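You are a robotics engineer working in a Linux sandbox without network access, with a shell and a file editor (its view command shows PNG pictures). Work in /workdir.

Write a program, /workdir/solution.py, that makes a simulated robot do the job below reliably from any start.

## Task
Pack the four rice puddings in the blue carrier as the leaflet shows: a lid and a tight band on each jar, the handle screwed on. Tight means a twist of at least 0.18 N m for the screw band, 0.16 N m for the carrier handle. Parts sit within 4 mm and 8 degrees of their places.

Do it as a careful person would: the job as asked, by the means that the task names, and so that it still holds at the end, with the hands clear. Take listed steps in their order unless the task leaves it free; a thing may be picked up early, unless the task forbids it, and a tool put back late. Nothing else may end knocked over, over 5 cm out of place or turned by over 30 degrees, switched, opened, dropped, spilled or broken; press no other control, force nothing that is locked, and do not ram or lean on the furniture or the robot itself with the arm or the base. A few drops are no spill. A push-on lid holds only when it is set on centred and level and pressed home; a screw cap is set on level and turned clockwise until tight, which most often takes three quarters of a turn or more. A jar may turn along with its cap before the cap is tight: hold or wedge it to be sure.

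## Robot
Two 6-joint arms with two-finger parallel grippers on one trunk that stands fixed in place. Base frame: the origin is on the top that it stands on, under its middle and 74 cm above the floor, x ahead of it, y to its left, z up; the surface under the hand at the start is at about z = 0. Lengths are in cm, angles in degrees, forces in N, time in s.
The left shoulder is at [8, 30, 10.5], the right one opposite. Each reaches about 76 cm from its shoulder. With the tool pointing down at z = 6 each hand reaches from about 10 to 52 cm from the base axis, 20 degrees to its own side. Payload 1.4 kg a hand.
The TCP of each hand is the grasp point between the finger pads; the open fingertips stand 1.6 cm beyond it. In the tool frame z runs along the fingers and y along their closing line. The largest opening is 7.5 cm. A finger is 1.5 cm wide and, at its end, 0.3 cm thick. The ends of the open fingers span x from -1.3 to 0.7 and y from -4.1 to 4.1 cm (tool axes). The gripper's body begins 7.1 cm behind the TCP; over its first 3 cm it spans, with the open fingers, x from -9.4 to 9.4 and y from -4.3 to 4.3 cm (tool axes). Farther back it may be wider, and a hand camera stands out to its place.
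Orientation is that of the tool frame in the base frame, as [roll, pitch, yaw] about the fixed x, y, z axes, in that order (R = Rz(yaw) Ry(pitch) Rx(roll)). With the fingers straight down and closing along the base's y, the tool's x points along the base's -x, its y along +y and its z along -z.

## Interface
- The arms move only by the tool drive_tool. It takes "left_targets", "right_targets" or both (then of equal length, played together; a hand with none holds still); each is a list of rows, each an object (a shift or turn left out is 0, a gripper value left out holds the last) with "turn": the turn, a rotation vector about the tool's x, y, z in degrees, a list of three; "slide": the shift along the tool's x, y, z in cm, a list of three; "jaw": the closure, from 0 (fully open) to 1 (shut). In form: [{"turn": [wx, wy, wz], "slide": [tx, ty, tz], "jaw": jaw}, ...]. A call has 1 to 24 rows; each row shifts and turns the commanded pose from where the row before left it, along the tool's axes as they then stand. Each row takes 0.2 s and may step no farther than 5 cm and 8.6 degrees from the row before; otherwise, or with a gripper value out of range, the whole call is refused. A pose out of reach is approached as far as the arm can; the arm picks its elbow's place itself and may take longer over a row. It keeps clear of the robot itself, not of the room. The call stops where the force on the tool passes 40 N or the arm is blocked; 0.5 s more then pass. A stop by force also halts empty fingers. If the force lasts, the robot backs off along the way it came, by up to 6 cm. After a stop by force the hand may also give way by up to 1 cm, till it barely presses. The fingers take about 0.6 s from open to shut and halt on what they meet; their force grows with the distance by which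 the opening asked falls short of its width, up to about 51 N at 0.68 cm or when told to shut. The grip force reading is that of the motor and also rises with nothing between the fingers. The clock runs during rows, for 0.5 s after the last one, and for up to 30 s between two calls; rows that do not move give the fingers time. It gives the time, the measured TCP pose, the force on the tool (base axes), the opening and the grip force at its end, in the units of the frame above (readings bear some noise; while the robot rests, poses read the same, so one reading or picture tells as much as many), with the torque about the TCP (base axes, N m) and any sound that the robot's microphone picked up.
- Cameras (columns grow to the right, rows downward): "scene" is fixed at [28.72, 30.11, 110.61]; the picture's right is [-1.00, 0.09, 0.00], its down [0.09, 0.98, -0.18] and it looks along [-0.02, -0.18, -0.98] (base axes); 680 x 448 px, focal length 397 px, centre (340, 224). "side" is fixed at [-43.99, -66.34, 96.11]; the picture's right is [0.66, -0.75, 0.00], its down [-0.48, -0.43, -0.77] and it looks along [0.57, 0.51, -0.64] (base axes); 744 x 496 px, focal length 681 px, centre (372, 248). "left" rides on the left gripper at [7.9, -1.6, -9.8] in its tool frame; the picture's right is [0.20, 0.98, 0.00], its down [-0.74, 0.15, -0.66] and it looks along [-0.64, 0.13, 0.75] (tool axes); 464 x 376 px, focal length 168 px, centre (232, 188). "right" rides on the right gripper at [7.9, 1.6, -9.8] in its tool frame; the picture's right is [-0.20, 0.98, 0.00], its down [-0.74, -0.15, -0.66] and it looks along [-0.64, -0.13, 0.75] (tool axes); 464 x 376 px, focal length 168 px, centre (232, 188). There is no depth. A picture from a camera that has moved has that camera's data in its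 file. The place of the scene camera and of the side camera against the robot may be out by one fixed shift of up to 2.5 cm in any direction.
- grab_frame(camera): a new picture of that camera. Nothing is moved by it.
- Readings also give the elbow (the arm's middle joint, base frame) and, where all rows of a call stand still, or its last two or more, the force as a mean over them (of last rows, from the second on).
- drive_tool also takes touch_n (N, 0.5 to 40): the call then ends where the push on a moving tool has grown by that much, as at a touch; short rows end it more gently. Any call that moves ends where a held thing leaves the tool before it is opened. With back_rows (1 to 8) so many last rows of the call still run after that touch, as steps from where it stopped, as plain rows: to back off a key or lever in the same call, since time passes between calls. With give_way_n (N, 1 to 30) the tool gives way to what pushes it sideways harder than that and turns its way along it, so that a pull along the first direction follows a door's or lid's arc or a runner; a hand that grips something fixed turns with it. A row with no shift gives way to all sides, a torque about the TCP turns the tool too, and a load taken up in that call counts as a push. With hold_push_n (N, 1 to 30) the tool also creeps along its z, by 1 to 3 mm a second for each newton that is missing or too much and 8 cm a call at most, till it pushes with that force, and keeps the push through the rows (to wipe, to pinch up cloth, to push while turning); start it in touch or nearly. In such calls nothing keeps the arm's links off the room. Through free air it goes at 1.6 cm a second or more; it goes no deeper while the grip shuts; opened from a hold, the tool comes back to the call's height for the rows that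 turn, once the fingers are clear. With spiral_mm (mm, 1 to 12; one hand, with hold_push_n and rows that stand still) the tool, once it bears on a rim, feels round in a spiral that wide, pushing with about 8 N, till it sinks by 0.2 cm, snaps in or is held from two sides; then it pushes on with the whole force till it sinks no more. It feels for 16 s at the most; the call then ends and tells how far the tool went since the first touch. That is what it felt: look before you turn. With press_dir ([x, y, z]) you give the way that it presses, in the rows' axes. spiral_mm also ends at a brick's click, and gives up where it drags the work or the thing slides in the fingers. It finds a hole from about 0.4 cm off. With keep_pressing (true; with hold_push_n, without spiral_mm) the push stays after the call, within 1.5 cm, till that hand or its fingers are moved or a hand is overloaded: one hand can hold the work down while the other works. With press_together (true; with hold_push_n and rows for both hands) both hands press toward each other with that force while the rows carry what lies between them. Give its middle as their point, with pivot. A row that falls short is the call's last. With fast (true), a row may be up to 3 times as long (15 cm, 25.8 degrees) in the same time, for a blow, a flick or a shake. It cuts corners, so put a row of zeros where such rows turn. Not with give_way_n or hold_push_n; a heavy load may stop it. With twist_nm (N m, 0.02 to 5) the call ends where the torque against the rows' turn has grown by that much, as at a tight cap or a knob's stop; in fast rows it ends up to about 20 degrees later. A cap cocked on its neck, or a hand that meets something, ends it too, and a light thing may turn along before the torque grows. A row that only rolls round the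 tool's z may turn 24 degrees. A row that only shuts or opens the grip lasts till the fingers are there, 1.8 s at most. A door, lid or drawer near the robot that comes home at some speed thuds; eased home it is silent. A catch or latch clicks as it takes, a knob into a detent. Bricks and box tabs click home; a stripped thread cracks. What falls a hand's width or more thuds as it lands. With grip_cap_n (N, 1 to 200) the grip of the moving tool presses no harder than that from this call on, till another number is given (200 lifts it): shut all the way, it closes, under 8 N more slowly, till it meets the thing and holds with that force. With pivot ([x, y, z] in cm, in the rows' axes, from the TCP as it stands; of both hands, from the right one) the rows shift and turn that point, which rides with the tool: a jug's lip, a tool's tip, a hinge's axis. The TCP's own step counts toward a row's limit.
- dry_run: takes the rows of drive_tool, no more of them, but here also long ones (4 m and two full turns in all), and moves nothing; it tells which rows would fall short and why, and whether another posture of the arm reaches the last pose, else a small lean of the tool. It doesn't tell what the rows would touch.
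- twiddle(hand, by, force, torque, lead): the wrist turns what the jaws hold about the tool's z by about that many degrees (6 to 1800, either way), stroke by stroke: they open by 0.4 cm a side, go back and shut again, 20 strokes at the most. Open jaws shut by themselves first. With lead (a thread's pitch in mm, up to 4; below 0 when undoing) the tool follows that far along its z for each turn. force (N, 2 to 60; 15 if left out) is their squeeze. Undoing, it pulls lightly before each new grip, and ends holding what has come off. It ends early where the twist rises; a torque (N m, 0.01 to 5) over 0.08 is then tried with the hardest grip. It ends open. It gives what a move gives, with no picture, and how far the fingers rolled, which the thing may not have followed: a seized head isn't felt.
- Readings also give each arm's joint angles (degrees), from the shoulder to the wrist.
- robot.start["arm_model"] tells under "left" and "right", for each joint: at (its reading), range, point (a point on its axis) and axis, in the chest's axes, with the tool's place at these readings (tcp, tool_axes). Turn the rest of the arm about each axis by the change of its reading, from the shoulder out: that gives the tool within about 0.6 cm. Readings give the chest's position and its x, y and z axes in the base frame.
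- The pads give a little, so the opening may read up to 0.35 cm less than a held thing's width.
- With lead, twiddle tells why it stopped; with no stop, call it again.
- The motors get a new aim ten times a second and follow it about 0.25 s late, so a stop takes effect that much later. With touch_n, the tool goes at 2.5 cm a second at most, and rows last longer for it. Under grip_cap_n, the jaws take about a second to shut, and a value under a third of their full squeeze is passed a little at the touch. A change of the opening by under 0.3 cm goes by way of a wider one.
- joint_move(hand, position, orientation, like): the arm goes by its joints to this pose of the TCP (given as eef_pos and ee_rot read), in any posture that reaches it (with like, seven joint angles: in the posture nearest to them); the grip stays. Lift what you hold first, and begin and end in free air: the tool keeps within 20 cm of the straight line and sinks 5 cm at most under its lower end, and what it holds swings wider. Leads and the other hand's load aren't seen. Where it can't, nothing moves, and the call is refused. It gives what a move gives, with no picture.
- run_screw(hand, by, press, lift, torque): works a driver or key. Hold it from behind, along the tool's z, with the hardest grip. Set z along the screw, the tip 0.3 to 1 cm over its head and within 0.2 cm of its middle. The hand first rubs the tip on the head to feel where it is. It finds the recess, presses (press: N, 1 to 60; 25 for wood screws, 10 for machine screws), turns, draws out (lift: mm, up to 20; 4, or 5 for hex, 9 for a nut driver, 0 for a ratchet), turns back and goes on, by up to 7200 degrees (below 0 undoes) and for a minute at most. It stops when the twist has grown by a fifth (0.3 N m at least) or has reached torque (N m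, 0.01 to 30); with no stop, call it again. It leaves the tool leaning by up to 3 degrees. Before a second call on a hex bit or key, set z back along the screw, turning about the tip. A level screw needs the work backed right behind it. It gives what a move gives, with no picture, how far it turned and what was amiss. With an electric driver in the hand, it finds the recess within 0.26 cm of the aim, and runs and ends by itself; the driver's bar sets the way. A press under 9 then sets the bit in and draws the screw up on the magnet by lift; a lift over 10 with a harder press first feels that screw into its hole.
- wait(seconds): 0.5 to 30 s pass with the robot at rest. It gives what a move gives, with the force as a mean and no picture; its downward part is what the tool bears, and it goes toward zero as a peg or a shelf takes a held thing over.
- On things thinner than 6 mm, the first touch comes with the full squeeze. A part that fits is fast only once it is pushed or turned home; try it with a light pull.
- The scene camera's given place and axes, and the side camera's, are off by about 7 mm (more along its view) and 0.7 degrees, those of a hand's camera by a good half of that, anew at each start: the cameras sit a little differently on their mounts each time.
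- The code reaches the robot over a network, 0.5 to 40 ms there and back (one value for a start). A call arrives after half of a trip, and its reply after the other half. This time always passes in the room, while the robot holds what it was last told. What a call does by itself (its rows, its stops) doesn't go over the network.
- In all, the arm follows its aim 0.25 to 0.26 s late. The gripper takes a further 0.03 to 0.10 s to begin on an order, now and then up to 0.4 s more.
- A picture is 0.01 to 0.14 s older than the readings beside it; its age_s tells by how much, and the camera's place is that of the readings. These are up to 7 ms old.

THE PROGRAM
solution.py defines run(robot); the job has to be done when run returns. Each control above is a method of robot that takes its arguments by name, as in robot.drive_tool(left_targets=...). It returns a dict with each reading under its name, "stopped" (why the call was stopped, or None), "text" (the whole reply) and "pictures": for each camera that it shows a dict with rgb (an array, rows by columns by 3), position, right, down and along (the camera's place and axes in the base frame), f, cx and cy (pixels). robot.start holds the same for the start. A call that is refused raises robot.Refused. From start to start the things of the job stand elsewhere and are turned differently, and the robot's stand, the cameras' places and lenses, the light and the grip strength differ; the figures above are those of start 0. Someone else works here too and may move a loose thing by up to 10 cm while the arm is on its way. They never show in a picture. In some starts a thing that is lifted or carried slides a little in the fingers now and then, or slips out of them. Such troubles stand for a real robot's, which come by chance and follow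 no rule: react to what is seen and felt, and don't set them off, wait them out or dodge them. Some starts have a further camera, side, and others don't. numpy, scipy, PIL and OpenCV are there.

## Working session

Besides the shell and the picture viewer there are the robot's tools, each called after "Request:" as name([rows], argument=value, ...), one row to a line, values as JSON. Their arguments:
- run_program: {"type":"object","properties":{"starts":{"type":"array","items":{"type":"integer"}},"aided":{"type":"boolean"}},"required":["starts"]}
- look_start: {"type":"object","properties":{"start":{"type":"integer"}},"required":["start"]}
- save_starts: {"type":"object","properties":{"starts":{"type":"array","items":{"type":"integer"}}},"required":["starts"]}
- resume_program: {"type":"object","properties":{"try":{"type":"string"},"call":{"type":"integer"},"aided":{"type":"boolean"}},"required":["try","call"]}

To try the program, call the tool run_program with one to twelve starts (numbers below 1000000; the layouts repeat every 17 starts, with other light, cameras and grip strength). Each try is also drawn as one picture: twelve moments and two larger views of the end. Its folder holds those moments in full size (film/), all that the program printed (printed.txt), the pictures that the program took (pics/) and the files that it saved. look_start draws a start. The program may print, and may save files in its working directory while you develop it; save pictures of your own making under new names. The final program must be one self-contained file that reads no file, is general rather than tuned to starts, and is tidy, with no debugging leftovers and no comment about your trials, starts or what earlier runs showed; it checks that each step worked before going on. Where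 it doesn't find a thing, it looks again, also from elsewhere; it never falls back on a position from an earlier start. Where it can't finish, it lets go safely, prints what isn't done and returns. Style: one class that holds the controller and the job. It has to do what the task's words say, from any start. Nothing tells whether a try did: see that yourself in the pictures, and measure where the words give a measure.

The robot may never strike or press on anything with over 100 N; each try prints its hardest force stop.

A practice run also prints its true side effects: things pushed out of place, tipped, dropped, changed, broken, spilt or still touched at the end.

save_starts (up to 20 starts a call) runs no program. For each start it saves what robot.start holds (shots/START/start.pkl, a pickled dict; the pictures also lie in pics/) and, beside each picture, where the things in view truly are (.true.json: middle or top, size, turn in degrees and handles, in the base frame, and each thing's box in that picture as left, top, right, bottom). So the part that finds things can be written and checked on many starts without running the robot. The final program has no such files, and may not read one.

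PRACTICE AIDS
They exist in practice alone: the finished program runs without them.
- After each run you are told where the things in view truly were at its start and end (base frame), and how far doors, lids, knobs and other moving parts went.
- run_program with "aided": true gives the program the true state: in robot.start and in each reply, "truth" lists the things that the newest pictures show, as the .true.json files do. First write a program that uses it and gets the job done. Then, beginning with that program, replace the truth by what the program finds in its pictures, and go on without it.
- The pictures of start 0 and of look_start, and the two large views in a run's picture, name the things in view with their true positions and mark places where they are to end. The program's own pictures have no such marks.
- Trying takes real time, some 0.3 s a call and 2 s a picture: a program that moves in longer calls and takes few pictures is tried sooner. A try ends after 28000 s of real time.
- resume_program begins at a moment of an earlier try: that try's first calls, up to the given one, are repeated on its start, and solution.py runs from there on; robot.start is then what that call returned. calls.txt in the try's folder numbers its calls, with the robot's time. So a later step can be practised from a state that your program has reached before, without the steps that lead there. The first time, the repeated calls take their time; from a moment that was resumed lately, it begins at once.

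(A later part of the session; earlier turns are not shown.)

```bash
cd /workdir && cat src/h_job.py; cat tail.py; cat dev.py
```

```text
# -------------------------------------------------------------------------------------- the job

# Postures of the left arm; the right one mirrors them.
RAISED = np.array([0, 10, -15, 70, 0, 0]) * DEG
PARKED = np.array([32, -35, 15, 65, 0, 0]) * DEG
SURVEY = np.array([[-20, 0, 8, 65, -35, -85], [-10, -25, 15, 80, -40, -40], [-25, 0, -10, 80, -25, -10],
                   [-30, 5, -10, 70, -15, 40], [-30, 2, 5, 75, 35, 90], [6, -15, 23, 75, 35, 90],
                   [5, -10, 10, 75, 30, 95], [11, 10, -15, 80, 0, 55], [10, -5, 0, 75, -35, -40],
                   [25, -10, 18, 70, -35, -85]]) * DEG
TIGHT = 0.26


class PuddingPacker:
    """Drives the two arms and does the job. A step that doesn't work out raises RuntimeError."""

    def __init__(self, robot):
        self.robot = robot
        self.dice = np.random.default_rng(0)
        self.carrier = Record(kind=CARRIER, pose=None, seat=None)
        self.things = [self.carrier]
        self.clutter = None
        self.arms = []
        for name, side in (('left', 1), ('right', -1)):
            mirror = np.array([side, 1, 1, 1, side, side])
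            foot = np.multiply(robot.start['arm_model'][name]['point'][0], [1, 1, 0])
            self.arms.append(Record(name=name, mirror=mirror, parked=PARKED * mirror, base=shift(foot + 10.5 * Z),
                                    errors=USUAL_ERRORS, mount=None, joints=np.zeros(6), play=np.zeros(6), failures=[]))
        self.absorb(robot.start)
        for arm, other in zip(self.arms, self.arms[::-1]):
            arm.other, arm.aim = other, arm.read

    # ---- moving

    def absorb(self, reply):
        for arm in self.arms:
            turn = Rotation.from_euler('xyz', reply[arm.name + '_ee_rot'], degrees=True).as_rotvec()
            arm.read = inv(arm.base) @ shift(reply[arm.name + '_eef_pos']) @ spin(turn)
            joints = solve_joints(arm.read)
            arm.play = np.clip(arm.play + (joints - arm.joints) / (.15 * DEG), -1, 1)
            arm.joints, arm.gap = joints, reply[arm.name + '_grip_width']
            arm.tool = true_tool(arm, arm.joints, arm.play)

    def drive(self, paths, pace=1.0, trust=.5, gap=None, **limits):
        """Leads arms along dense paths of motor poses, and gives the reason if they don't get there.

        The aim is the pose that the standing command would give in free air; trust says how far
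        the reading at the end corrects it.
        """
        rows = {}
        for arm, path in paths:
            steps = step_of(inv(path[:-1]) @ path[1:])
            run = np.r_[0, np.cumsum(np.maximum(norm(steps[:, :3], axis=1) / 4.4, norm(steps[:, 3:], axis=1) / (7.8 * DEG)))]
            marks = np.searchsorted(run, np.linspace(0, run[-1], 2 + int(run[-1] / pace))[:-1])
            poses = path[np.r_[marks, -1]]
            rows[arm.name + '_targets'] = [{'slide': step[:3].tolist(), 'turn': (step[3:] / DEG).tolist()}
                                           for step in step_of(inv(poses[:-1]) @ poses[1:])]
            if gap is not None:
                rows[arm.name + '_targets'][0]['jaw'] = 1 - gap / 7.5
        count, trouble = 1 + max(map(len, rows.values())), None
        rows = {name: own + [{'slide': [0, 0, 0]}] * (count - len(own)) for name, own in rows.items()}
        for first in range(0, count, 24):
            reply = self.robot.drive_tool(**{name: own[first:first + 24] for name, own in rows.items()}, **limits)
            self.absorb(reply)
            trouble = reply['stopped'] or ('out of reach' if 'out of reach' in reply['text'] else None)
            if trouble:
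                break
        for arm, path in paths:
            arm.aim = arm.read if trouble else path[-1] @ pose_of(trust * step_of(inv(path[-1]) @ arm.read))
        return trouble

    def swing(self, *routes, **options):
        """Moves arms by their joints; each route is an arm and its postures."""
        paths = []
        for arm, postures in routes:
            postures = [solve_joints(arm.aim), *postures]
            path = tool_frame(np.vstack([np.linspace(a, b, 500)[1:] for a, b in zip(postures, postures[1:])]))
            paths.append((arm, np.concatenate([[arm.aim], path])))
        return self.drive(paths, **options)

    def glide(self, arm, tool, **options):
        """Moves the tool in a straight line."""
        step = step_of(inv(arm.aim) @ tool_frame(motor_joints(arm, tool)))
        return self.drive([(arm, arm.aim @ pose_of(np.linspace(0, step, 200)))], **options)

    def follow(self, arm, tools, **options):
        return self.drive([(arm, np.concatenate([[arm.aim], tool_frame(motor_joints(arm, tools))]))], **options)

    def settle(self, arm, tool):
        """Works off the joints' lag in free air."""
        for _ in range(4):
            miss = place(arm.tool) - place(tool)
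            if norm(miss[:2]) < .06 and abs(miss[2]) < .12:
                break
            if self.glide(arm, tool, pace=.2) or norm(place(arm.tool) - place(tool)) > .9:
                raise RuntimeError('the hand was stopped near its goal')

    def room(self, arm, *ignored):
        return room_around(arm, [thing for thing in self.things if not any(thing is each for each in ignored)], self.clutter)

    def travel(self, arm, goal, gap=None, hold=None):
        """Takes the hand, with what it holds, over everything to a posture."""
        if goal is None:
            path = None
        elif hold:
            corners = np.vstack([part.corners[::4] for part in hold.thing.kind.pieces])
            path = find_path(self.room(arm, hold.thing), arm, goal, arm.gap, carry(hold.pose, corners),
                             hold.pose[:3, 2] if hold.thing.kind is JAR else None)
        else:
            path = find_path(self.room(arm), arm, goal, max(gap or 0, arm.gap))
        trouble = self.swing((arm, path), gap=gap, pace=.7 if hold else 1) if path else 'no free way'
        if trouble:
            raise RuntimeError(f'the {arm.name} hand did not arrive: {trouble}')

    def park(self, arm):
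        if abs(arm.joints - arm.parked).max() > 5 * DEG:
            self.travel(arm, arm.parked)

    def withdraw(self, arm, way):
        """Draws the hand back, straight as long as the wrist allows."""
        postures = [raised(arm, arm.tool, share * way) for share in np.linspace(.2, 1, 5)]
        return self.swing((arm, [arm.joints] + [joints for joints in postures if joints is not None]), pace=.35)

    def set_jaws(self, arm, gap, squeeze=200):
        rows = [{'jaw': float(np.clip(1 - gap / 7.5, 0, 1))}, {'slide': [0, 0, 0]}]
        self.absorb(self.robot.drive_tool(**{arm.name + '_targets': rows}, grip_cap_n=squeeze))

    # ---- looking

    def look(self, arm):
        picture = self.robot.grab_frame(camera=arm.name)['pictures'][arm.name]
        if arm.mount is None:
            turn = Rotation.from_matrix(np.transpose([picture[key] for key in ('right', 'down', 'along')]))
            arm.mount = inv(arm.base @ arm.read) @ shift(picture['position']) @ spin(turn.as_rotvec())
        view = Record(arm=arm, image=np.ascontiguousarray(picture['rgb'], np.uint8), focal=picture['f'],
                      centre=np.array([picture['cx'], picture['cy']]) - .5, joints=arm.joints, play=arm.play, gap=arm.gap)
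        aim_view(view)
        view.open = open_pixels(view)
        return view

    def tour(self):
        """Views of the whole table; no two tours look from quite the same places."""
        views = []
        postures = SURVEY + self.dice.uniform([-3, -4, -3, -6, -6, -12], [2, 0, 0, 2, 6, 12], SURVEY.shape) * DEG
        for pair in [*zip(postures, np.roll(postures, -5, axis=0)), (PARKED, PARKED)]:
            if self.swing(*[(arm, [joints * arm.mirror]) for arm, joints in zip(self.arms, pair)], gap=7.5):
                raise RuntimeError('an arm was stopped while looking round')
            views += [self.look(arm) for arm in self.arms]
        return views

    def circle_carrier(self, arm):
        """Views of the carrier from postures that differ as much as they can."""
        sample_view, views = self.look(arm), []
        for joints in carrier_postures(sample_view, self.carrier.pose, self.dice) + [arm.parked]:
            for lift in np.array([0, 4, 8, 12]) * DEG:
                middle = (arm.joints + joints) / 2 - [0, lift, lift, 0, 0, 0]
                centres, radii = arm_balls(arm, np.linspace([arm.joints, joints], middle, 6), 7.5)
                if (centres[..., 2] - radii)[..., :-3].min() > 14.8:
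                    break
            if self.swing((arm, [middle, joints])):
                raise RuntimeError('an arm was stopped while looking at the carrier')
            views.append(self.look(arm))
        return views

    def prepare(self):
        """Finds the carrier, calibrates the arms on it and takes stock."""
        self.swing(*[(arm, [np.r_[arm.joints[0], RAISED[1:]]]) for arm in self.arms])
        views = self.tour()
        for arm in self.arms:
            arm.white = white_of([view for view in views if view.arm is arm])
        self.carrier.pose = spot_carrier(views)
        for arm in self.arms:
            views += self.circle_carrier(arm)
        self.carrier.pose = calibrate(self.arms, views, self.carrier.pose)
        if min(sum(view.arm is arm and view.miss < 6 for view in views) for arm in self.arms) < 7:
            raise RuntimeError('the carrier was not seen well enough')
        self.take_stock(views)

    def seated(self, kind=None):
        return [thing for thing in self.things if thing.seat is not None and (kind is None or thing.kind is kind)]

    def seat_pose(self, kind, seat):
        return self.carrier.pose @ shift(kind.seats[seat])

    def locate_carrier(self, views):
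        """Measures where the carrier stands now; what is in it goes along."""
        sights = [(view, uncovered(view, [thing for thing in self.things if any(thing.kind is kind for kind in PARTS)]))
                  for view in views]
        old = self.carrier.pose
        fit = fit_pose(sights, CARRIER, old, (1, 1, .06, .15, .15, 5), (4, 3, 2, 1.2, 1))
        if fit.score < .4:
            guess = spot_carrier(views, place(old) - 25, place(old) + 25)
            guess = max(guess @ about(Z, JAR.yaws), key=lambda pose: pose[:3, 0] @ old[:3, 0])
            fit = fit_pose(sights, CARRIER, guess, (3, 3, .06, .15, .15, 10), (9, 7, 5, 3, 2, 1.2, 1))
        if fit.score < .35:
            raise RuntimeError('the carrier is not where it was')
        self.carrier.pose = shift(place(fit.pose) * [1, 1, 0]) @ about(Z, yaw_of(fit.pose))
        for thing in self.seated():
            thing.pose = self.carrier.pose @ inv(old) @ thing.pose
        return fit

    def measure(self, views, thing, spread):
        others = [other for other in self.things if other is not thing]
        return fit_pose([sight(view, middle_of(thing), others) for view in views], thing.kind, thing.pose, spread,
                        (5, 3, 2, 1.2, 1, 1))

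    def check_seat(self, views, thing):
        """Tells whether a thing is seen to sit in its place."""
        fit = self.measure(views, thing, (.3, .3, .3, 5, 5, 3))
        offset = step_of(inv(self.seat_pose(thing.kind, thing.seat)) @ fit.pose)
        return fit.score > .3 and norm(offset[:2]) < .45 and abs(offset[2]) < .45 and tilt_of(fit.pose) < 7 * DEG

    def take_stock(self, views):
        """Finds all that lies loose on the table."""
        self.things = [self.carrier] + self.seated()
        for kind in (BOARD, HANDLE, JAR, LID, BAND):
            wanted = kind.count - len(self.seated(kind))
            for thing in find_all(views, kind, self.things) if wanted else ():
                rivals = [other for other in self.things[1:] if (other.kind is BOARD) == (kind is BOARD)]
                apart = all(norm((middle_of(other) - middle_of(thing))[:2]) > (20 if kind is BOARD else 3.5) for other in rivals)
                if wanted and apart and thing.score > .5:
                    thing.seat = None
                    self.things.append(thing)
                    wanted -= 1
        self.clutter = clutter_distances(views, self.things)

    def survey(self):
        for arm in self.arms:
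            self.park(arm)
        views = self.tour()
        self.things = [self.carrier] + self.seated()
        self.locate_carrier([view for view, _ in best_sights(views, middle_of(self.carrier), [])])
        for thing in self.seated():
            if not self.check_seat([view for view, _ in best_sights(views, middle_of(thing), [])], thing):
                thing.seat = None
        self.take_stock(views)

    # ---- handling

    def take_hold(self, arm, thing, grip, tool):
        """From above a thing: goes down to it and grips it."""
        if self.glide(arm, tool, pace=.12, touch_n=14):
            arm.failures.append(tool)
            raise RuntimeError(f'the fingers did not get down to the {thing.kind.name}')
        self.settle(arm, tool)
        self.set_jaws(arm, 0, thing.kind.squeeze)
        if abs(arm.gap - grip.width) > .45:
            arm.failures.append(tool)
            raise RuntimeError(f'the fingers missed the {thing.kind.name}')

    def pick(self, move):
        """Lifts a thing, and gives the hold on it; or nothing, if it has been moved."""
        arm, thing, kind = move.arm, move.thing, move.thing.kind
        self.park(arm.other)
        self.travel(arm, raised(arm, move.tool, kind.rise * way_out(thing.pose)), kind.opening)
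        fit = self.measure([self.look(arm)], thing, (1, 1, .08, .5, .5, 10))
        if fit.score < .35:
            raise RuntimeError(f'the {kind.name} is not where it was')
        tool, thing.pose = fit.pose @ inv(thing.pose) @ move.tool, fit.pose
        if norm(place(tool) - place(move.tool)) > .8:
            return None
        self.take_hold(arm, thing, move.grip, tool)
        return Record(thing=thing, pose=inv(move.grip.pose), grip=move.grip)

    def measure_hold(self, view, hold):
        kind = hold.thing.kind
        fit = fit_pose([(view, view.open)], kind, view.tool @ hold.pose, (.4, .06, .3, 2, 6, 4), (7, 4, 3, 2, 1.2, 1))
        if view.gap < hold.grip.width - .8:
            raise RuntimeError(f'the {kind.name} has slipped out')
        hold.pose, hold.thing.pose = inv(view.tool) @ fit.pose, fit.pose
        return fit

    def lower(self, arm, tool, foot, entry):
        """Lowers the tool to its pose step by step, easing what it holds past an edge with a light push.

        Tells whether it got there.
        """
        self.settle(arm, along(Z, entry + .35) @ tool)
        for height in [h for h in (entry - .7, entry - 1.3) if h > 0] + [-.3]:
            goal, enough = along(Z, height) @ tool, tool[2, 3] + max(height + .45, .4 * entry)
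            trouble = self.glide(arm, goal, pace=.08, trust=0)
            if not trouble and arm.tool[2, 3] > enough:
                phase = np.linspace(0, 6 * np.pi, 400)
                size = np.minimum(np.minimum(phase, phase[::-1]) / 4, 1)
< truncated lines 286-328 >
...  return
        arm, thing = move.arm, move.thing
        self.withdraw(arm, 3 * way_out(thing.pose))
        self.put(arm, hold, move.seat, move.target)
        if kind.pitch and thing.seat is not None:
            self.stroke(arm, thing, inv(hold.pose))
        self.let_go(arm, kind)
        if thing.seat is not None and not self.check_seat([self.look(arm)], thing) and not kind.pitch:
            raise RuntimeError(f'the {kind.name} does not sit right')

    def stack_room(self, arm, thing):
        return self.room(arm, *[other for other in self.seated() if norm((place(other.pose) - place(thing.pose))[:2]) < 2])

    def stroke(self, arm, thing, holding):
        """Turns a gripped thing clockwise as far as the arm can, and tells whether the twist stopped it."""
        kind, axis = thing.kind, shift(place(thing.pose))
        start = yaw_of(arm.tool @ inv(holding))
        turns = np.arange(0, 190, .5) * DEG
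        sink = kind.pitch * turns / (2 * np.pi) + .25 * ramp(turns, 0, 10 * DEG)
        joints = motor_joints(arm, axis @ along(Z, -sink) @ about(Z, start - turns) @ holding)
        able = (joint_room(joints[::10]) > DEG) & (crowding(self.stack_room(arm, thing), arm, joints[::10], kind.opening, 1)[0] > .1)
        count = 10 * (np.r_[able[1:], False].argmin()) + 1
        trouble = self.drive([(arm, np.concatenate([[arm.aim], tool_frame(joints[:count])]))], pace=.8, trust=0, twist_nm=TIGHT)
        turned = (start - yaw_of(arm.tool @ inv(holding)) + 1) % (2 * np.pi) - 1
        thing.turned += turned
        height = max(kind.travel - kind.pitch * thing.turned / (2 * np.pi), 0)
        thing.pose = self.seat_pose(kind, thing.seat) @ along(Z, height)
        return trouble, turned

    def screw(self, thing):
        """Turns a seated thing, stroke by stroke, till the twist stops it twice at the same angle."""
        kind, options = thing.kind, []
        for arm in self.arms:
            for grip in (grip for grip in kind.grips if grip.lean < 50):
                yaws = longest_stroke(self.stack_room(arm, thing), arm, shift(place(thing.pose)), grip.pose, kind.opening)
                options.append((min(len(yaws), 24) - 3 * grip.cost + 3 * (abs(arm.joints - arm.parked).max() > .1), arm, grip, yaws))
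        _, arm, grip, yaws = max(options, key=lambda option: option[0])
        if len(yaws) < 4:
            raise RuntimeError(f'there is no room to turn the {kind.name}')
        self.park(arm.other)
        self.travel(arm, raised(arm, shift(place(thing.pose)) @ about(Z, yaws[0]) @ grip.pose, kind.rise * Z), kind.opening)
        self.locate_carrier([self.look(arm)])
        stops = 0
        while True:
            self.take_hold(arm, thing, grip, shift(place(thing.pose)) @ about(Z, yaws[0]) @ grip.pose)
            trouble, turned = self.stroke(arm, thing, grip.pose)
            stops = 0 if not trouble else stops + 1 if turned < 20 * DEG else 1
            self.set_jaws(arm, kind.opening, kind.squeeze)
            if stops == 2 or thing.turned > 6 * 360 * DEG:
                break
            back = shift(place(thing.pose)) @ about(Z, np.linspace(yaws[0] - turned, yaws[0], 400)) @ grip.pose
            self.follow(arm, back)
        self.withdraw(arm, kind.rise * Z)
        view = self.look(arm)
        self.locate_carrier([view])
        thing.done = True
        if not self.check_seat([view], thing):
            raise RuntimeError(f'the {kind.name} does not sit right')

    # ---- the whole job

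    def missing(self):
        counts = [(kind, kind.count - sum(thing.done for thing in self.seated(kind))) for kind in PARTS]
        return [(kind, count) for kind, count in counts if count]

    def advance(self):
        kind = self.missing()[0][0]
        loose = [thing for thing in self.seated(kind) if not thing.done]
        if loose:
            self.screw(loose[0])
        else:
            self.bring(kind)

    def clear_hands(self):
        for arm in self.arms:
            if abs(arm.joints - arm.parked).max() > 5 * DEG:
                self.set_jaws(arm, min(arm.gap + 2, 7.5))
                self.withdraw(arm, 6 * Z)
                self.park(arm)

    def run(self):
        setbacks, unsure = 0, True
        while self.missing() and setbacks < 2:
            try:
                if self.clutter is None:
                    self.prepare()
                elif unsure:
                    self.clear_hands()
                    self.survey()
                unsure = False
                self.advance()
            except RuntimeError as setback:
                print(f'Looking again: {setback}.')
                setbacks, unsure = setbacks + 1, True
        self.clear_hands()
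        for kind, count in self.missing():
            print(f'Not done: {count} of {kind.count} {kind.name}.')


def run(robot):
    PuddingPacker(robot).run()


# ================= dev only
import pickle, time, traceback
np.set_printoptions(precision=2, suppress=True, linewidth=250)
NAMES = {'jar': 'pudding jar', 'lid': 'pudding jar lid', 'band': 'screw band', 'handle': 'carrier handle', 'carrier': 'jar carrier'}
class Spy:
    def __init__(s, robot, job): s.robot = robot; s.start = robot.start; s.Refused = robot.Refused; s.job = job; s.n = 0; s.r = robot.start; s.truth = None; s.calls = []
    def __getattr__(s, name):
        def f(**k):
            r = getattr(s.robot, name)(**k); s.n += 1
            if name == 'grab_frame': s.truth = r.get('truth')
            elif name != 'dry_run':
                s.r = r; s.calls.append((k, {a: b for a, b in r.items() if a not in ('pictures', 'truth', 'text')}))
                extra = [l for l in r['text'].split('\n') if not l.startswith(('t:', 'left_', 'right_', 'chest')) and 'joints allow' not in l and 'mean' not in l]
                if extra: s.job.log('   !', extra)
            return r
        return f
class Dev(PuddingPacker):
    def __init__(s, robot):
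        s.out = open('log.txt', 'w'); s.saved = []; s.G = None; s.moves = []
        super().__init__(Spy(robot, s))
    def log(s, *a): print('%4.0f #%d' % (s.robot.r['t'], s.robot.n), *a, file=s.out, flush=True)
    def tr(s, kind, pose):
        "truth minus belief, both relative to the carrier"
        T = s.robot.truth
        if not T: return ''
        tc = [t for t in T if t['name'] == 'jar carrier']
        if tc and (s.G is None or norm(place(pose)[:2] - place(s.carrier.pose)[:2]) < 9):
            tc = tc[0]; C = s.carrier.pose
            G = shift(place(C)) @ about(Z, ((yaw_of(C) / DEG - tc['yaw'] + 45) % 90 - 45) * DEG) @ shift([-tc['centre'][0], -tc['centre'][1], 0])
            if s.G is None: s.G = G
        else: G = s.G
        L = [t for t in T if t['name'] == NAMES[kind.name]]
        if G is None or not L: return 'truth?'
        m = place(pose @ along(Z, kind.height / 2)); t = min(L, key=lambda t: norm(carry(G, np.array([t['centre']]))[0] - m))
        return 'TRUE d%s z%.1f tilt %s yaw %s' % (carry(G, np.array([t['centre']]))[0] - m, t['centre'][2], t['tilt'], t['yaw'])
    def drive(s, paths, **k):
        pre = [(a.aim, a.joints) for a, _ in paths]; r = super().drive(paths, **k)
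        for (a, p), b in zip(paths, pre): s.moves.append(dict(arm=a.name, aim0=b[0], q0=b[1], path=solve_joints(p[np.linspace(0, len(p) - 1, 30).astype(int)]), q=a.joints, k=k, r=r, n=s.robot.n, gap=a.gap, by=traceback.extract_stack()[-3].name))
        return r
    def look(s, arm):
        v = super().look(arm); d = dict(vars(v), arm=arm.name, open=None, truth=s.robot.truth, n=s.robot.n, by=traceback.extract_stack()[-2].name, things=[(t.kind.name, t.pose, t.seat) for t in s.things])
        with open('views.pkl', 'ab') as f: pickle.dump(d, f)
        return v
    def take_stock(s, views):
        t0 = time.process_time(); super().take_stock(views)
        pickle.dump([dict(errors=a.errors, mount=a.mount, white=a.white) for a in s.arms], open('cal.pkl', 'wb')); np.save('clutter.npy', s.clutter)
        s.log('STOCK', ' '.join('%s(%.0f,%.0f t%.0f %.2f)' % (t.kind.name[:2], *place(t.pose)[:2], tilt_of(t.pose) / DEG, t.score) for t in s.things[1:] if t.seat is None), 'cpu %.0f' % (time.process_time() - t0), [sum(v.arm is a and getattr(v, 'miss', 9) < 6 for v in views) for a in s.arms])
    def locate_carrier(s, views):
        old = s.carrier.pose; f = super().locate_carrier(views); d = step_of(inv(old) @ f.pose)
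        s.log('  carrier %.2f n%d' % (f.score, f.count), place(f.pose) - place(old), '%.1f' % (d[5] / DEG), [(t['centre'], t['yaw']) for t in s.robot.truth or [] if t['name'] == 'jar carrier']); return f
    def measure(s, views, thing, spread):
        f = super().measure(views, thing, spread); s.log('  measure', thing.kind.name, '%.2f n%d' % (f.score, f.count), place(f.pose) - place(thing.pose), 'tilt %.1f' % (tilt_of(f.pose) / DEG), s.tr(thing.kind, f.pose)); return f
    def measure_hold(s, view, hold):
        f = super().measure_hold(view, hold); d = step_of(hold.grip.pose @ hold.pose)
        s.log('  hold %.2f n%d' % (f.score, f.count), d[:3], (d[3:] / DEG).round(1), 'gap', view.gap, 'tilt %.1f' % (tilt_of(f.pose) / DEG), s.tr(hold.thing.kind, f.pose)); return f
    def pick(s, move):
        s.log('PICK', move.thing.kind.name, move.arm.name, 'lean', move.grip.lean, 'cost %.1f' % move.cost, place(move.thing.pose), 'seat', move.seat, place(move.target), (motor_joints(move.arm, move.tool) / DEG).round()); return super().pick(move)
    def take_hold(s, arm, thing, grip, tool):
        try: return super().take_hold(arm, thing, grip, tool)
        finally: s.log('  grip', arm.gap, s.robot.r[arm.name + '_finger_force'], place(arm.tool) - place(tool))
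    def glide(s, arm, tool, **k):
        r = super().glide(arm, tool, **k)
        if s.goal is not None: s.log('    low cmd %.2f' % (tool[2, 3] - s.goal[2, 3]), place(arm.tool) - place(s.goal), 'F', s.robot.r[arm.name + '_contact_force'])
        return r
    def follow(s, arm, tools, **k):
        r = super().follow(arm, tools, **k)
        if s.goal is not None: s.log('    stir', place(arm.tool) - place(s.goal), 'F', s.robot.r[arm.name + '_contact_force'])
        return r
    goal = None
    def lower(s, arm, tool, *a, **k):
        s.goal = tool
        try: r = super().lower(arm, tool, *a, **k); s.log('  lower', r); return r
        finally: s.goal = None
    def stroke(s, arm, thing, *a):
        r = super().stroke(arm, thing, *a); s.log('  stroke', arm.name, r[0] and r[0][:12], '%.0f total %.0f' % (r[1] / DEG, thing.turned / DEG), 'z %.2f' % arm.tool[2, 3], 'M', s.robot.r[arm.name + '_wrist_torque'], 'F', s.robot.r[arm.name + '_contact_force'], arm.gap); return r
    def advance(s):
        try: super().advance()
        except Exception as e: s.log('SETBACK', repr(e)); raise
def run(robot):
    t = time.time(); job = Dev(robot)
    try: job.run()
    finally:
        pickle.dump((job.robot.calls, job.moves), open('calls.pkl', 'wb')); print('real %.0f cpu %.0f' % (time.time() - t, time.process_time()))
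import glob,pickle,sys,time,os
os.environ['OMP_NUM_THREADS']='1'; os.environ['OPENBLAS_NUM_THREADS']='1'
for f in sorted(glob.glob('/workdir/src/*.py')): exec(compile(open(f).read(),f,'exec'))
np.set_printoptions(precision=2,suppress=True,linewidth=220)
def load(run):
    V=[Record(**v) for v in pickle.load(open(f'runs/{run}/views.pkl','rb'))]
    A={h:Record(name=h,base=shift([6,30*s,10.5]),errors=USUAL_ERRORS.copy()) for h,s in(('left',1),('right',-1))}
    seen={}
    for v in V:
        v.arm=A[v.arm]; v.m=v.arm.mount=inv(v.tool)@v.eye; aim_view(v); v.open=open_pixels(v)
        for t in v.truth or []: seen[(t['name'],tuple(np.round(t['centre'])))]=t
    for a in A.values():
        a.white=white_of([v for v in V if v.arm is a]); a.mount=pose_of(np.mean([step_of(v.m) for v in V if v.arm is a],0))
    return list(A.values()),V,[seen[k] for k in sorted(seen)]
def draw(view,kind,pose,im,k=1,col=(0,255,0),o=(0,0)):
    p=carry(pose,contour(view,kind,pose)[0]); p=p[sees(view,p)]
    for u in project(view,p): cv2.circle(im,tuple(((u-o+.5)*k-.5).round().astype(int).tolist()),0,col,-1)
def tile(I,n,name='v/a.png'):
    I=list(I)
    while len(I)%n: I.append(I[0]*0)
    cv2.imwrite(name,np.vstack([np.hstack(I[i:i+n]) for i in range(0,len(I),n)])[...,::-1])
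def loadcal(run):
    A,V,T=load(run); E,C=pickle.load(open(f'runs/{run}/cal.pkl','rb'))
    for a,e in zip(A,E): a.errors=e
    for v in V: aim_view(v)
    tc=[t for t in T if t['name']=='jar carrier'][0]; dy=((yaw_of(C)/DEG-tc['yaw']+45)%90-45)*DEG
    G=shift(place(C))@about(Z,dy)@shift([-tc['centre'][0],-tc['centre'][1],0])
    for t in T: t['c']=carry(G,np.array([t['centre']]))[0]; t['k']=t['name'].split()[-1]; t['y']=t.get('yaw',0)*DEG+dy
    return A,V,T,C
KIND={'jar':JAR,'lid':LID,'band':BAND,'handle':HANDLE}
def crop(v,kind,P,n=150,w=None,over=True):
    c=carry(P,np.array([[0,0,kind.height/2]])); u=project(v,c)[0]; w=w or int(np.abs(project(v,carry(P,np.vstack([p.corners for p in kind.pieces])))-u).max()*2.5)
    o=u-(w-1)/2; im=cv2.resize(cv2.getRectSubPix(v.image,(w,w),tuple(u)),(n,n),interpolation=cv2.INTER_CUBIC)
    if over: draw(v,kind,P,im,n/w,(0,0,255),o)
    return im
def truthfit(V,t,n=8):
    kind=KIND[t['k']]; W=sorted([v for v in V if sees(v,t['c']+grid((-2,2),(-2,2),(0,))).all()],key=lambda v:norm(place(v.eye)-t['c']))[:n]; S=[(v,v.open) for v in W]
    G=[shift(t['c'])@spin(t['tilt']*DEG*np.array([np.cos(a),np.sin(a),0]))@about(Z,t['y'])@along(Z,-kind.height/2) for a in (t['y']+np.arange(6)*np.pi/3 if 3<t['tilt']<60 else [t['y']])]
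    return max([fit_pose(S,kind,g,(1,1,1,10,10,10),(3,2,1.2,1,1)) for g in G],key=lambda f:f.score),W
KIND['board']=BOARD
def loadthings(run,C): return [Record(kind=KIND[k],pose=p) for k,p in pickle.load(open(f'runs/{run}/things.pkl','rb'))]+[Record(kind=CARRIER,pose=C)]
KIND['carrier']=CARRIER
def loadrun(run):
    A={h:Record(name=h,base=shift([6,30*s,10.5]),mirror=np.array([s,1,1,1,s,s]),failures=[],**c) for (h,s),c in zip((('left',1),('right',-1)),pickle.load(open(f'runs/{run}/cal.pkl','rb')))}
    for a,b in((A['left'],A['right']),(A['right'],A['left'])): a.other=b; a.joints=a.parked=PARKED*a.mirror
    V=[]; f=open(f'runs/{run}/views.pkl','rb')
    while True:
        try: v=Record(**pickle.load(f))
        except EOFError: break
        v.arm=A[v.arm]; aim_view(v); v.open=open_pixels(v); v.things=[Record(kind=KIND[k],pose=p,seat=s) for k,p,s in v.things]; V.append(v)
    return list(A.values()),V
def byn(V,n): return [v for v in V if v.n==n][0]
def big(v,k,P,w=80,n=400,over=True,norm_=97):
    c=carry(P,np.array([[0,0,k.height/2]])); u=project(v,c)[0].round()
    im=cv2.getRectSubPix(v.image,(w,w),tuple(u-.5)).astype(float); im=(255*np.clip(im/np.percentile(im,norm_),0,1)**.8).astype(np.uint8)
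    im=cv2.resize(im,(n,n),interpolation=cv2.INTER_CUBIC); p=carry(P,contour(v,k,P)[0]); p=p[sees(v,p)]
    for x in project(v,p) if over else (): cv2.circle(im,tuple(((x-u+w/2+.5)*n/w-.5).round().astype(int).tolist()),1,(255,0,0),-1)
    return im[::-1,::-1]
```

```bash
cd /workdir && sed -n 275,335p src/h_job.py; cat t6.py; cat t7.py; ls runs; ls start0/pics
```

```text
        """Lowers the tool to its pose step by step, easing what it holds past an edge with a light push.

        Tells whether it got there.
        """
        self.settle(arm, along(Z, entry + .35) @ tool)
        for height in [h for h in (entry - .7, entry - 1.3) if h > 0] + [-.3]:
            goal, enough = along(Z, height) @ tool, tool[2, 3] + max(height + .45, .4 * entry)
            trouble = self.glide(arm, goal, pace=.08, trust=0)
            if not trouble and arm.tool[2, 3] > enough:
                phase = np.linspace(0, 6 * np.pi, 400)
                size = np.minimum(np.minimum(phase, phase[::-1]) / 4, 1)
                stir = shift(foot + .25 * np.c_[size * np.cos(phase), size * np.sin(phase), 0 * size])
                trouble = self.follow(arm, stir @ about(Z, 2 * DEG * size * np.sin(.7 * phase)) @ shift(-foot) @ goal,
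                                      pace=.045, trust=0)
            if trouble or arm.tool[2, 3] > enough:
                return False
        return True

    def put(self, arm, hold, seat, target):
        """Carries a thing to a seat or to a spot and sets it down there, still held."""
        thing, kind = hold.thing, hold.thing.kind
        entry = .7 if seat is None else kind.entry
        under = [other for other in self.seated() if norm((place(other.pose) - place(target))[:2]) < 2]
        turns = along(Z, kind.travel * (seat is not None)) @ about(Z, kind.yaws)
        turn = turns[tool_costs(self.room(arm, thing, *under), arm, target @ turns @ inv(hold.pose), kind.opening, 3 * Z).argmin()]
        self.travel(arm, raised(arm, target @ turn @ inv(hold.pose), (entry + 1.5) * Z), hold=hold)
        for _ in range(5):
            view = self.look(arm)
            self.measure_hold(view, hold)
            if seat is not None:
                self.locate_carrier([view])
                target = self.seat_pose(kind, seat)
            tool = target @ turn @ inv(hold.pose)
            if self.lower(arm, tool, place(target), entry):
                thing.pose, thing.seat, thing.turned, thing.done = target @ turn, seat, 0.0, not kind.pitch
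                return
            self.glide(arm, along(Z, entry + 1.5) @ tool, pace=.2)
        raise RuntimeError(f'the {kind.name} does not go into its place')

    def let_go(self, arm, kind):
        self.set_jaws(arm, kind.opening, kind.squeeze)
        self.withdraw(arm, kind.rise * Z)

    def bring(self, kind):
        """Moves one loose thing to a free seat, or a step nearer to it."""
        taken = [thing.seat for thing in self.seated(kind)]
        movers = [thing for thing in self.things if thing.kind is kind and thing.seat is None]
        targets = {seat: self.seat_pose(kind, seat) for seat in range(kind.count) if seat not in taken}
        move = choose_move(self.arms, self.things, self.clutter, movers, targets) if movers else None
        if not move:
            raise RuntimeError(f'no {kind.name} is seen within reach')
        hold = self.pick(move)
        if not hold:
            return
        arm, thing = move.arm, move.thing
        self.withdraw(arm, 3 * way_out(thing.pose))
        self.put(arm, hold, move.seat, move.target)
        if kind.pitch and thing.seat is not None:
            self.stroke(arm, thing, inv(hold.pose))
        self.let_go(arm, kind)
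        if thing.seat is not None and not self.check_seat([self.look(arm)], thing) and not kind.pitch:
from dev import *
for run in sys.argv[1:]:
    run=run.replace('runs/',''); A,V,T,C=loadcal(run); th=loadthings(run,C); cl=clutter_distances(V,th); t0=time.time(); print(run[9:],end=' ')
    for t in th: t.seat=None
    for a,b,s in((A[0],A[1],1),(A[1],A[0],-1)): a.other=b; a.parked=a.joints=PARKED*[s,1,1,1,s,s]; a.failures=[]
    for kind in PARTS:
        print('|',end='')
        for it in range(9):
            tg={i:C@shift(s) for i,s in enumerate(kind.seats) if not any(t.kind is kind and t.seat==i for t in th)}
            if not tg: break
            m=choose_move(A,th,cl,[t for t in th if t.kind is kind and t.seat is None],tg)
            if m is None: print('NONE',end=' '); break
            a=m.arm; a.other.joints=a.other.parked; g=hover_over(a,m.tool,m.thing.pose,kind.rise); p=find_paths(room_around(a,th,cl),a,g,kind.opening); a.joints=g
            room=room_around(a,[t for t in th if t is not m.thing],cl); r2=room_around(a,[t for t in th if t is not m.thing and (t.seat is None or norm(place(t.pose)[:2]-place(m.target)[:2])>2)],cl); tool=grip_choices(r2,a,kind,m.target,kind.opening)[1][[e is m.grip for e in kind.grips].index(True)]
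            g=raised(a,tool,(kind.entry+2)*Z); H=inv(m.grip.pose); p2=find_paths(room,a,g,m.grip.width,carry(H,np.vstack([p.corners[::4] for p in kind.pieces])),H[:3,2] if kind is JAR else None); a.joints=raised(a,tool,kind.rise*Z)
            print('%s%d:%.0f%s%s%s'%(a.name[0],m.grip.lean,m.cost,('R%s t%.0f'%(place(m.target)[:2],tilt_of(m.target)/DEG))*(m.seat is None),'!'*(not p),'?'*(not p2))+('s%d'%(5*len(longest_stroke(r2,a,m.target,m.grip.pose,kind.opening))) if kind.pitch else ''),end=' ')
            m.thing.pose,m.thing.seat=shift(place(m.target)//[.01,.01,1]*[.01,.01,1] if m.seat is None else place(m.target))@about(Z,yaw_of(m.target)),m.seat
    print('%.0fs'%(time.time()-t0))
from dev import *
PARKED=np.array([32,-35,15,65,0,0])*DEG
for run in ('009_start5','009_start8'):
    A,V,T,C=loadcal(run); th=loadthings(run,C); cl=clutter_distances(V,th)
    for a,b,s in((A[0],A[1],1),(A[1],A[0],-1)): a.other=b; a.parked=a.joints=PARKED*[s,1,1,1,s,s]; a.failures=[]
    t=min([t for t in th if t.kind is JAR],key=lambda t:norm(place(t.pose)-[6,30,0])); a=A[1]; print(place(t.pose),t.pose[:3,2])
    room=room_around(a,[x for x in th if x.kind is not JAR],cl)
    for lean in (36,45,55,62):
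      for y in range(4):
        tool=t.pose@about(Z,y*90*DEG)@grip(2.7,lean,5.2).pose
        q=motor_joints(a,tool); q2=motor_joints(a,shift(3*t.pose[:3,2])@tool)
        if joint_room(q)>-9*DEG:
            c,r=arm_balls(a,q,7.4); d=distances(room,c[:-3])-r[:-3]
            print(lean,y,(q/DEG).round(),(q2/DEG).round(),crowding(room,a,np.array([q,q2]),7.4,1)[0],d.argmin(),d.min().round(1),c[d.argmin()])
    for a in A:
      room=room_around(a,[x for x in th if x.kind is not JAR],cl)
      for lean in (-40,-30,-20,-10,0,10,20,30,40,50,60,70):
        tools=t.pose@about(Z,ANY_YAW)@grip(5.7,lean,4.4).pose; q=motor_joints(a,tools); q2=motor_joints(a,shift(2*t.pose[:3,2])@tools)
        n=np.minimum(crowding(room,a,q,5.6,1)[0],crowding(room,a,q2,5.6,1)[0])-100*(np.minimum(joint_room(q),joint_room(q2))<0); i=n.argmax()
        if n[i]>-50: print(a.name,'neck',lean,(q[i]/DEG).round(),n[i].round(1))
002_start0
003_start11
003_start3
004_start3
005_start3
006_start3
007_start3
008_start11
008_start3
009_start0
009_start1
009_start10
009_start11
009_start2
009_start3
009_start4
009_start5
009_start6
009_start7
009_start8
009_start9
010_start10
010_start9
011_start10
011_start9
012_start10
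012_start9
000_left.json
000_left.png
000_right.json
000_right.png
000_scene.json
000_scene.png
000_side.json
000_side.png
```

View /workdir/start0/pics/000_scene.png

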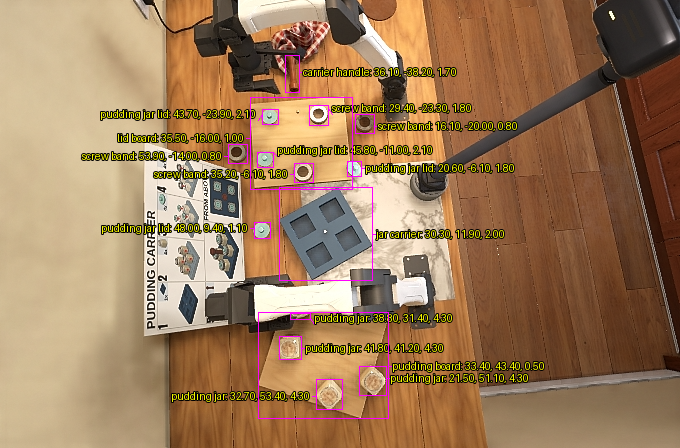

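```bash
cd /workdir && cut -c1-190 runs/011_start9/log.txt | sed -n '1,32p;75,100p;150,190p'
```

```text
  92 #81 STOCK bo(37,-21 t0 0.76) bo(37,37 t0 0.68) ha(52,-5 t0 0.84) ja(49,44 t0 0.72) ja(40,49 t0 0.72) ja(24,29 t0 0.69) ja(44,24 t0 0.69) li(40,-10 t2 0.87) li(49,-13 t2 0.84) li(19,-2 t
  92 #81 PICK jar left lean 20 cost 0.8 [43.64 24.02  0.98] seat 2 [40.9   1.08  1.  ] [-8. 17. 12. 46. -5. 17.]
 107 #83   measure jar 0.70 n239 [-0.08  0.   -0.  ] tilt 0.1 TRUE d[0.04 0.02 0.02] z4.3 tilt 0 yaw -19.0
 113 #87   grip 5.2 39.4 [-0.09 -0.03 -0.17]
 117 #90   hold 0.62 n195 [0.03 0.   0.09] [ 0.3 -0.6 -0.1] gap 5.2 tilt 0.6 TRUE d[0.1  0.19 0.14] z7.6 tilt 2 yaw 5.0
 117 #90   carrier 0.94 n297 [ 0.02 -0.17 -0.04] -0.0 [([34.4, 5.4, 2.0], -86.0)]
 118 #91     low cmd 2.05 [-0.04  0.09  2.12] F [-2.7, 1.1, -2.2]
 119 #92     low cmd 2.05 [-0.04  0.08  2.13] F [-0.3, 0.5, -1.1]
 120 #93     low cmd 2.05 [-0.09 -0.04  2.02] F [5.0, -4.6, 0.0]
 121 #94     low cmd 2.05 [-0.07 -0.02  1.93] F [0.1, -0.7, -2.9]
 122 #95     low cmd 1.00 [-0.06 -0.01  1.13] F [-0.2, 0.0, -0.9]
 123 #96     low cmd 0.40 [-0.05 -0.02  0.7 ] F [0.0, -0.7, -0.8]
 124 #97     low cmd -0.30 [-0.06  0.   -0.02] F [0.3, -1.6, -0.3]
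 124 #97   lower True
 127 #100   measure jar 0.71 n247 [-0.01  0.02 -0.08] tilt 0.6 TRUE d[-0.04 -0.06  0.08] z4.3 tilt 0 yaw 5.0
 127 #100 PICK jar right lean 45 cost 1.4 [24.03 29.37  1.02] seat 3 [40.29 10.08  1.  ] [ 72.  50. -31.  30.   9.  -9.]
 136 #103   measure jar 0.67 n228 [ 0.02 -0.29 -0.05] tilt 0.0 TRUE d[-0.04  0.27  0.03] z4.3 tilt 0 yaw 84.0
 143 #108   grip 5.16 41.6 [-0.02  0.09  0.1 ]
 148 #111   hold 0.62 n200 [-0.3  -0.    0.26] [-0.  -4.2  0.2] gap 5.16 tilt 2.5 TRUE d[ 0.71 -0.18 -0.32] z6.1 tilt 2 yaw 4.0
 148 #111   carrier 0.79 n220 [-0.17  0.24 -0.  ] 0.0 [([34.4, 5.4, 2.0], -86.0)]
 150 #112     low cmd 2.05 [-0.18  0.13  1.92] F [-1.0, -2.4, -2.4]
 151 #113     low cmd 2.05 [-0.14  0.12  2.  ] F [-0.5, -1.6, -2.7]
 152 #114     low cmd 2.05 [-0.13  0.11  2.  ] F [-1.1, -1.7, -2.5]
 152 #115     low cmd 2.05 [-0.15  0.1   1.92] F [-1.7, -3.3, -2.2]
 154 #116     low cmd 1.00 [-0.09  0.03  1.9 ] F [-0.4, 0.8, 1.2]
 164 #118     stir [-0.21 -0.11  0.71] F [-0.8, 1.7, -2.4]
 165 #119     low cmd 0.40 [-0.21 -0.11  0.59] F [-1.4, 1.0, 0.2]
 166 #120     low cmd -0.30 [-0.14 -0.17  0.54] F [0.2, 4.1, 3.2]
 166 #120   lower True
 170 #123   measure jar 0.58 n240 [ 0.03 -0.04  0.01] tilt 0.5 TRUE d[-0.02  0.01 -0.01] z4.3 tilt 0 yaw 3.0
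 170 #123 PICK jar left lean 20 cost 1.7 [40.09 49.23  1.01] seat 0 [31.58  0.51  1.  ] [ 27.  21.   6.  53.  12. -33.]
 175 #126   measure jar 0.75 n242 [ 0.03  0.05 -0.01] tilt 0.1 TRUE d[-0.1   0.06  0.  ] z4.3 tilt 0 yaw 70.0
 263 #191     low cmd 0.95 [ 0.04 -0.04  1.05] F [-6.0, -6.9, -4.2]
 265 #192     low cmd -0.30 [0.11 0.04 0.11] F [-1.0, -0.9, -0.2]
 265 #192   lower True
 267 #195   measure lid 0.81 n89 [-0.05  0.02 -0.04] tilt 0.7 TRUE d[ 0.03 -0.06  0.04] z8.1 tilt 0 yaw -154.0
 267 #195 PICK lid right lean 18 cost 0.4 [ 40.3  -10.21   1.13] seat 1 [31.16  9.65  7.  ] [29. 21.  8. 46.  0.  7.]
 269 #197   measure lid 0.80 n89 [-0.03 -0.05 -0.01] tilt 1.9 TRUE d[-0.    0.03 -0.12] z2.1 tilt 0 yaw 24.0
 277 #203   grip 1.31 16.9 [ 0.1  -0.01  0.01]
 281 #206   hold 0.85 n54 [-0.11 -0.01 -0.03] [ 0.1 -0.4  0. ] gap 1.31 tilt 0.3 TRUE d[-0.01  0.19 -0.07] z10.4 tilt 2 yaw 64.0
 281 #206   carrier 0.74 n110 [ 0.15 -0.01 -0.  ] -0.0 [([34.4, 5.4, 2.0], -86.0)]
 282 #207     low cmd 0.95 [ 0.14 -0.07  1.09] F [0.9, 0.4, -0.1]
 283 #208     low cmd 0.95 [ 0.1  -0.15  0.8 ] F [-0.9, -1.8, -0.9]
 284 #209     low cmd 0.95 [ 0.1  -0.15  0.81] F [-1.0, -2.1, -1.3]
 285 #210     low cmd 0.95 [ 0.19 -0.01  0.97] F [-5.1, -8.0, -4.5]
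 287 #211     low cmd -0.30 [ 0.12 -0.03  0.48] F [0.9, 1.3, 2.8]
 296 #213     stir [0.13 0.09 0.48] F [-1.1, 0.3, 1.9]
 296 #213   lower False
 298 #215   hold 0.85 n53 [-0.09 -0.02 -0.08] [0.1 0.1 0. ] gap 1.31 tilt 0.6 TRUE d[ 0.2   0.15 -0.01] z10.2 tilt 3 yaw 64.0
 298 #215   carrier 0.75 n114 [-0.23  0.04 -0.01] 0.2 [([34.4, 5.4, 2.0], -86.0)]
 299 #216     low cmd 0.95 [ 0.13 -0.04  0.56] F [1.4, 2.5, 0.2]
 300 #217     low cmd 0.95 [0.1  0.03 0.76] F [1.4, 1.8, 0.9]
 301 #218     low cmd 0.95 [0.09 0.04 0.82] F [0.4, 1.7, 0.0]
 302 #219     low cmd 0.95 [0.11 0.07 0.96] F [1.9, 2.2, 0.4]
 303 #220     low cmd -0.30 [-0.   -0.09  0.04] F [1.5, 2.6, 1.5]
 303 #220   lower True
 306 #223   measure lid 0.80 n86 [ 0.05  0.01 -0.01] tilt 1.2 TRUE d[-0.06  0.01  0.01] z8.1 tilt 0 yaw 65.0
 306 #223 PICK lid right lean 26 cost 1.5 [ 49.04 -12.73   1.08] seat 0 [31.71  0.49  7.  ] [ 18.  36. -13.  56.  22. -52.]
 452 #324     low cmd 0.20 [0.16 0.2  0.15] F [1.2, 1.4, 0.8]
 454 #325     low cmd -0.30 [ 0.15  0.19 -0.26] F [0.3, 0.8, 1.1]
 454 #325   lower True
 457 #326   stroke right None 80 total 80 z 8.87 M [0.04, -0.04, 0.05] F [-0.5, -2.5, -1.2] 5.1
 460 #329   measure band 0.71 n157 [-0.02  0.06 -0.05] tilt 1.9 TRUE d[ 0.   -0.02  0.  ] z7.8 tilt 0 yaw -89.0
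 465 #331   carrier 0.79 n52 [ 0.03 -0.05 -0.  ] 0.0 [([34.4, 5.4, 2.0], -86.0)]
 473 #337   grip 5.24 26.2 [ 0.02  0.1  -0.11]
 478 #338   stroke right None 135 total 215 z 8.86 M [0.03, -0.03, 0.06] F [-4.2, -6.5, -0.5] 5.24
 489 #345   grip 5.13 28.3 [ 0.08 -0.01 -0.2 ]
 494 #346   stroke right None 140 total 354 z 8.65 M [0.04, -0.03, 0.08] F [-0.7, -2.8, -0.2] 5.12
 506 #354   grip 5.2 26.6 [-0.03  0.16 -0.03]
 510 #355    ! ['stopped in row 20 (right hand): the torque grew by the amount asked; the commanded pose is now the measured one']
 510 #355   stroke right stopped in r 108 total 462 z 8.77 M [-0.23, 0.05, -0.08] F [4.5, 9.0, 3.5] 5.21
 518 #360   grip 5.2 27.8 [ 0.01  0.1  -0.22]
 520 #361    ! ['stopped in row 4 (right hand): the torque grew by the amount asked; the commanded pose is now the measured one']
 520 #361   stroke right stopped in r 12 total 474 z 8.53 M [0.06, -0.01, -0.01] F [-2.2, -2.7, 0.7] 5.06
 522 #364   carrier 0.87 n62 [-0.01  0.06 -0.01] -0.0 [([34.4, 5.4, 2.0], -86.0)]
 522 #364   measure band 0.63 n158 [ 0.07 -0.07 -0.16] tilt 2.6 TRUE d[-0.07 -0.03  0.06] z7.4 tilt 0 yaw -110.0
 522 #364 PICK band right lean 26 cost 0.8 [ 39.12 -23.57   0.95] seat 2 [40.95  1.09  6.7 ] [12.  4. 33. 31. -2.  6.]
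 526 #366   measure band 0.80 n151 [ 0.14 -0.04  0.  ] tilt 1.6 TRUE d[-0.2   0.05  0.05] z1.8 tilt 0 yaw 76.0
 532 #370   grip 5.14 26.4 [-0.03 -0.04 -0.07]
 537 #373   hold 0.71 n132 [-0.   -0.    0.14] [-0.2 -1.7 -0.1] gap 5.14 tilt 2.2 TRUE d[-0.15 -0.08  0.14] z10.9 tilt 2 yaw 118.0
 537 #373   carrier 0.77 n100 [-0.05 -0.04 -0.01] -0.1 [([34.4, 5.4, 2.0], -86.0)]
 538 #374     low cmd 1.25 [ 0.2  -0.27  1.28] F [1.9, 1.2, 1.5]
 539 #375     low cmd 1.25 [ 0.13 -0.19  1.18] F [-4.5, -3.3, -2.6]
 540 #376     low cmd 1.25 [ 0.07 -0.11  1.2 ] F [0.3, -0.1, -0.1]
 540 #377     low cmd 1.25 [0.07 0.07 1.28] F [4.1, 3.3, 0.9]
 542 #378     low cmd 0.20 [0.06 0.06 0.27] F [0.8, 0.3, 0.4]
 543 #379     low cmd -0.30 [ 0.03  0.07 -0.18] F [1.4, 1.0, 2.1]
 543 #379   lower True
 547 #380   stroke right None 85 total 85 z 8.84 M [0.01, -0.01, 0.04] F [-1.2, -1.5, -1.3] 5.13
 549 #383   measure band 0.80 n155 [ 0.03  0.15 -0.13] tilt 1.8 TRUE d[-0.05 -0.16  0.09] z7.8 tilt 0 yaw 35.0
 554 #385   carrier 0.87 n162 [-0.08  0.13 -0.  ] 0.2 [([34.4, 5.4, 2.0], -86.0)]
 560 #389   grip 5.08 27.8 [ 0.16  0.12 -0.13]
 565 #390   stroke right None 140 total 224 z 8.86 M [-0.04, 0.07, 0.03] F [-0.5, -1.8, 0.6] 5.08
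 577 #398   grip 5.22 26.4 [0.05 0.12 0.24]
 583 #399   stroke right None 140 total 364 z 9.09 M [0.01, 0.04, 0.09] F [-6.0, -6.4, 0.4] 5.22
 594 #407   grip 5.2 28.7 [0.08 0.18 0.09]
 598 #408    ! ['stopped in row 18 (right hand): the torque grew by the amount asked; the commanded pose is now the measured one']
 598 #408   stroke right stopped in r 98 total 462 z 8.89 M [-0.08, 0.04, 0.0] F [2.0, 1.2, 1.2] 5.19
 607 #414   grip 5.24 27.2 [0.06 0.13 0.08]
```

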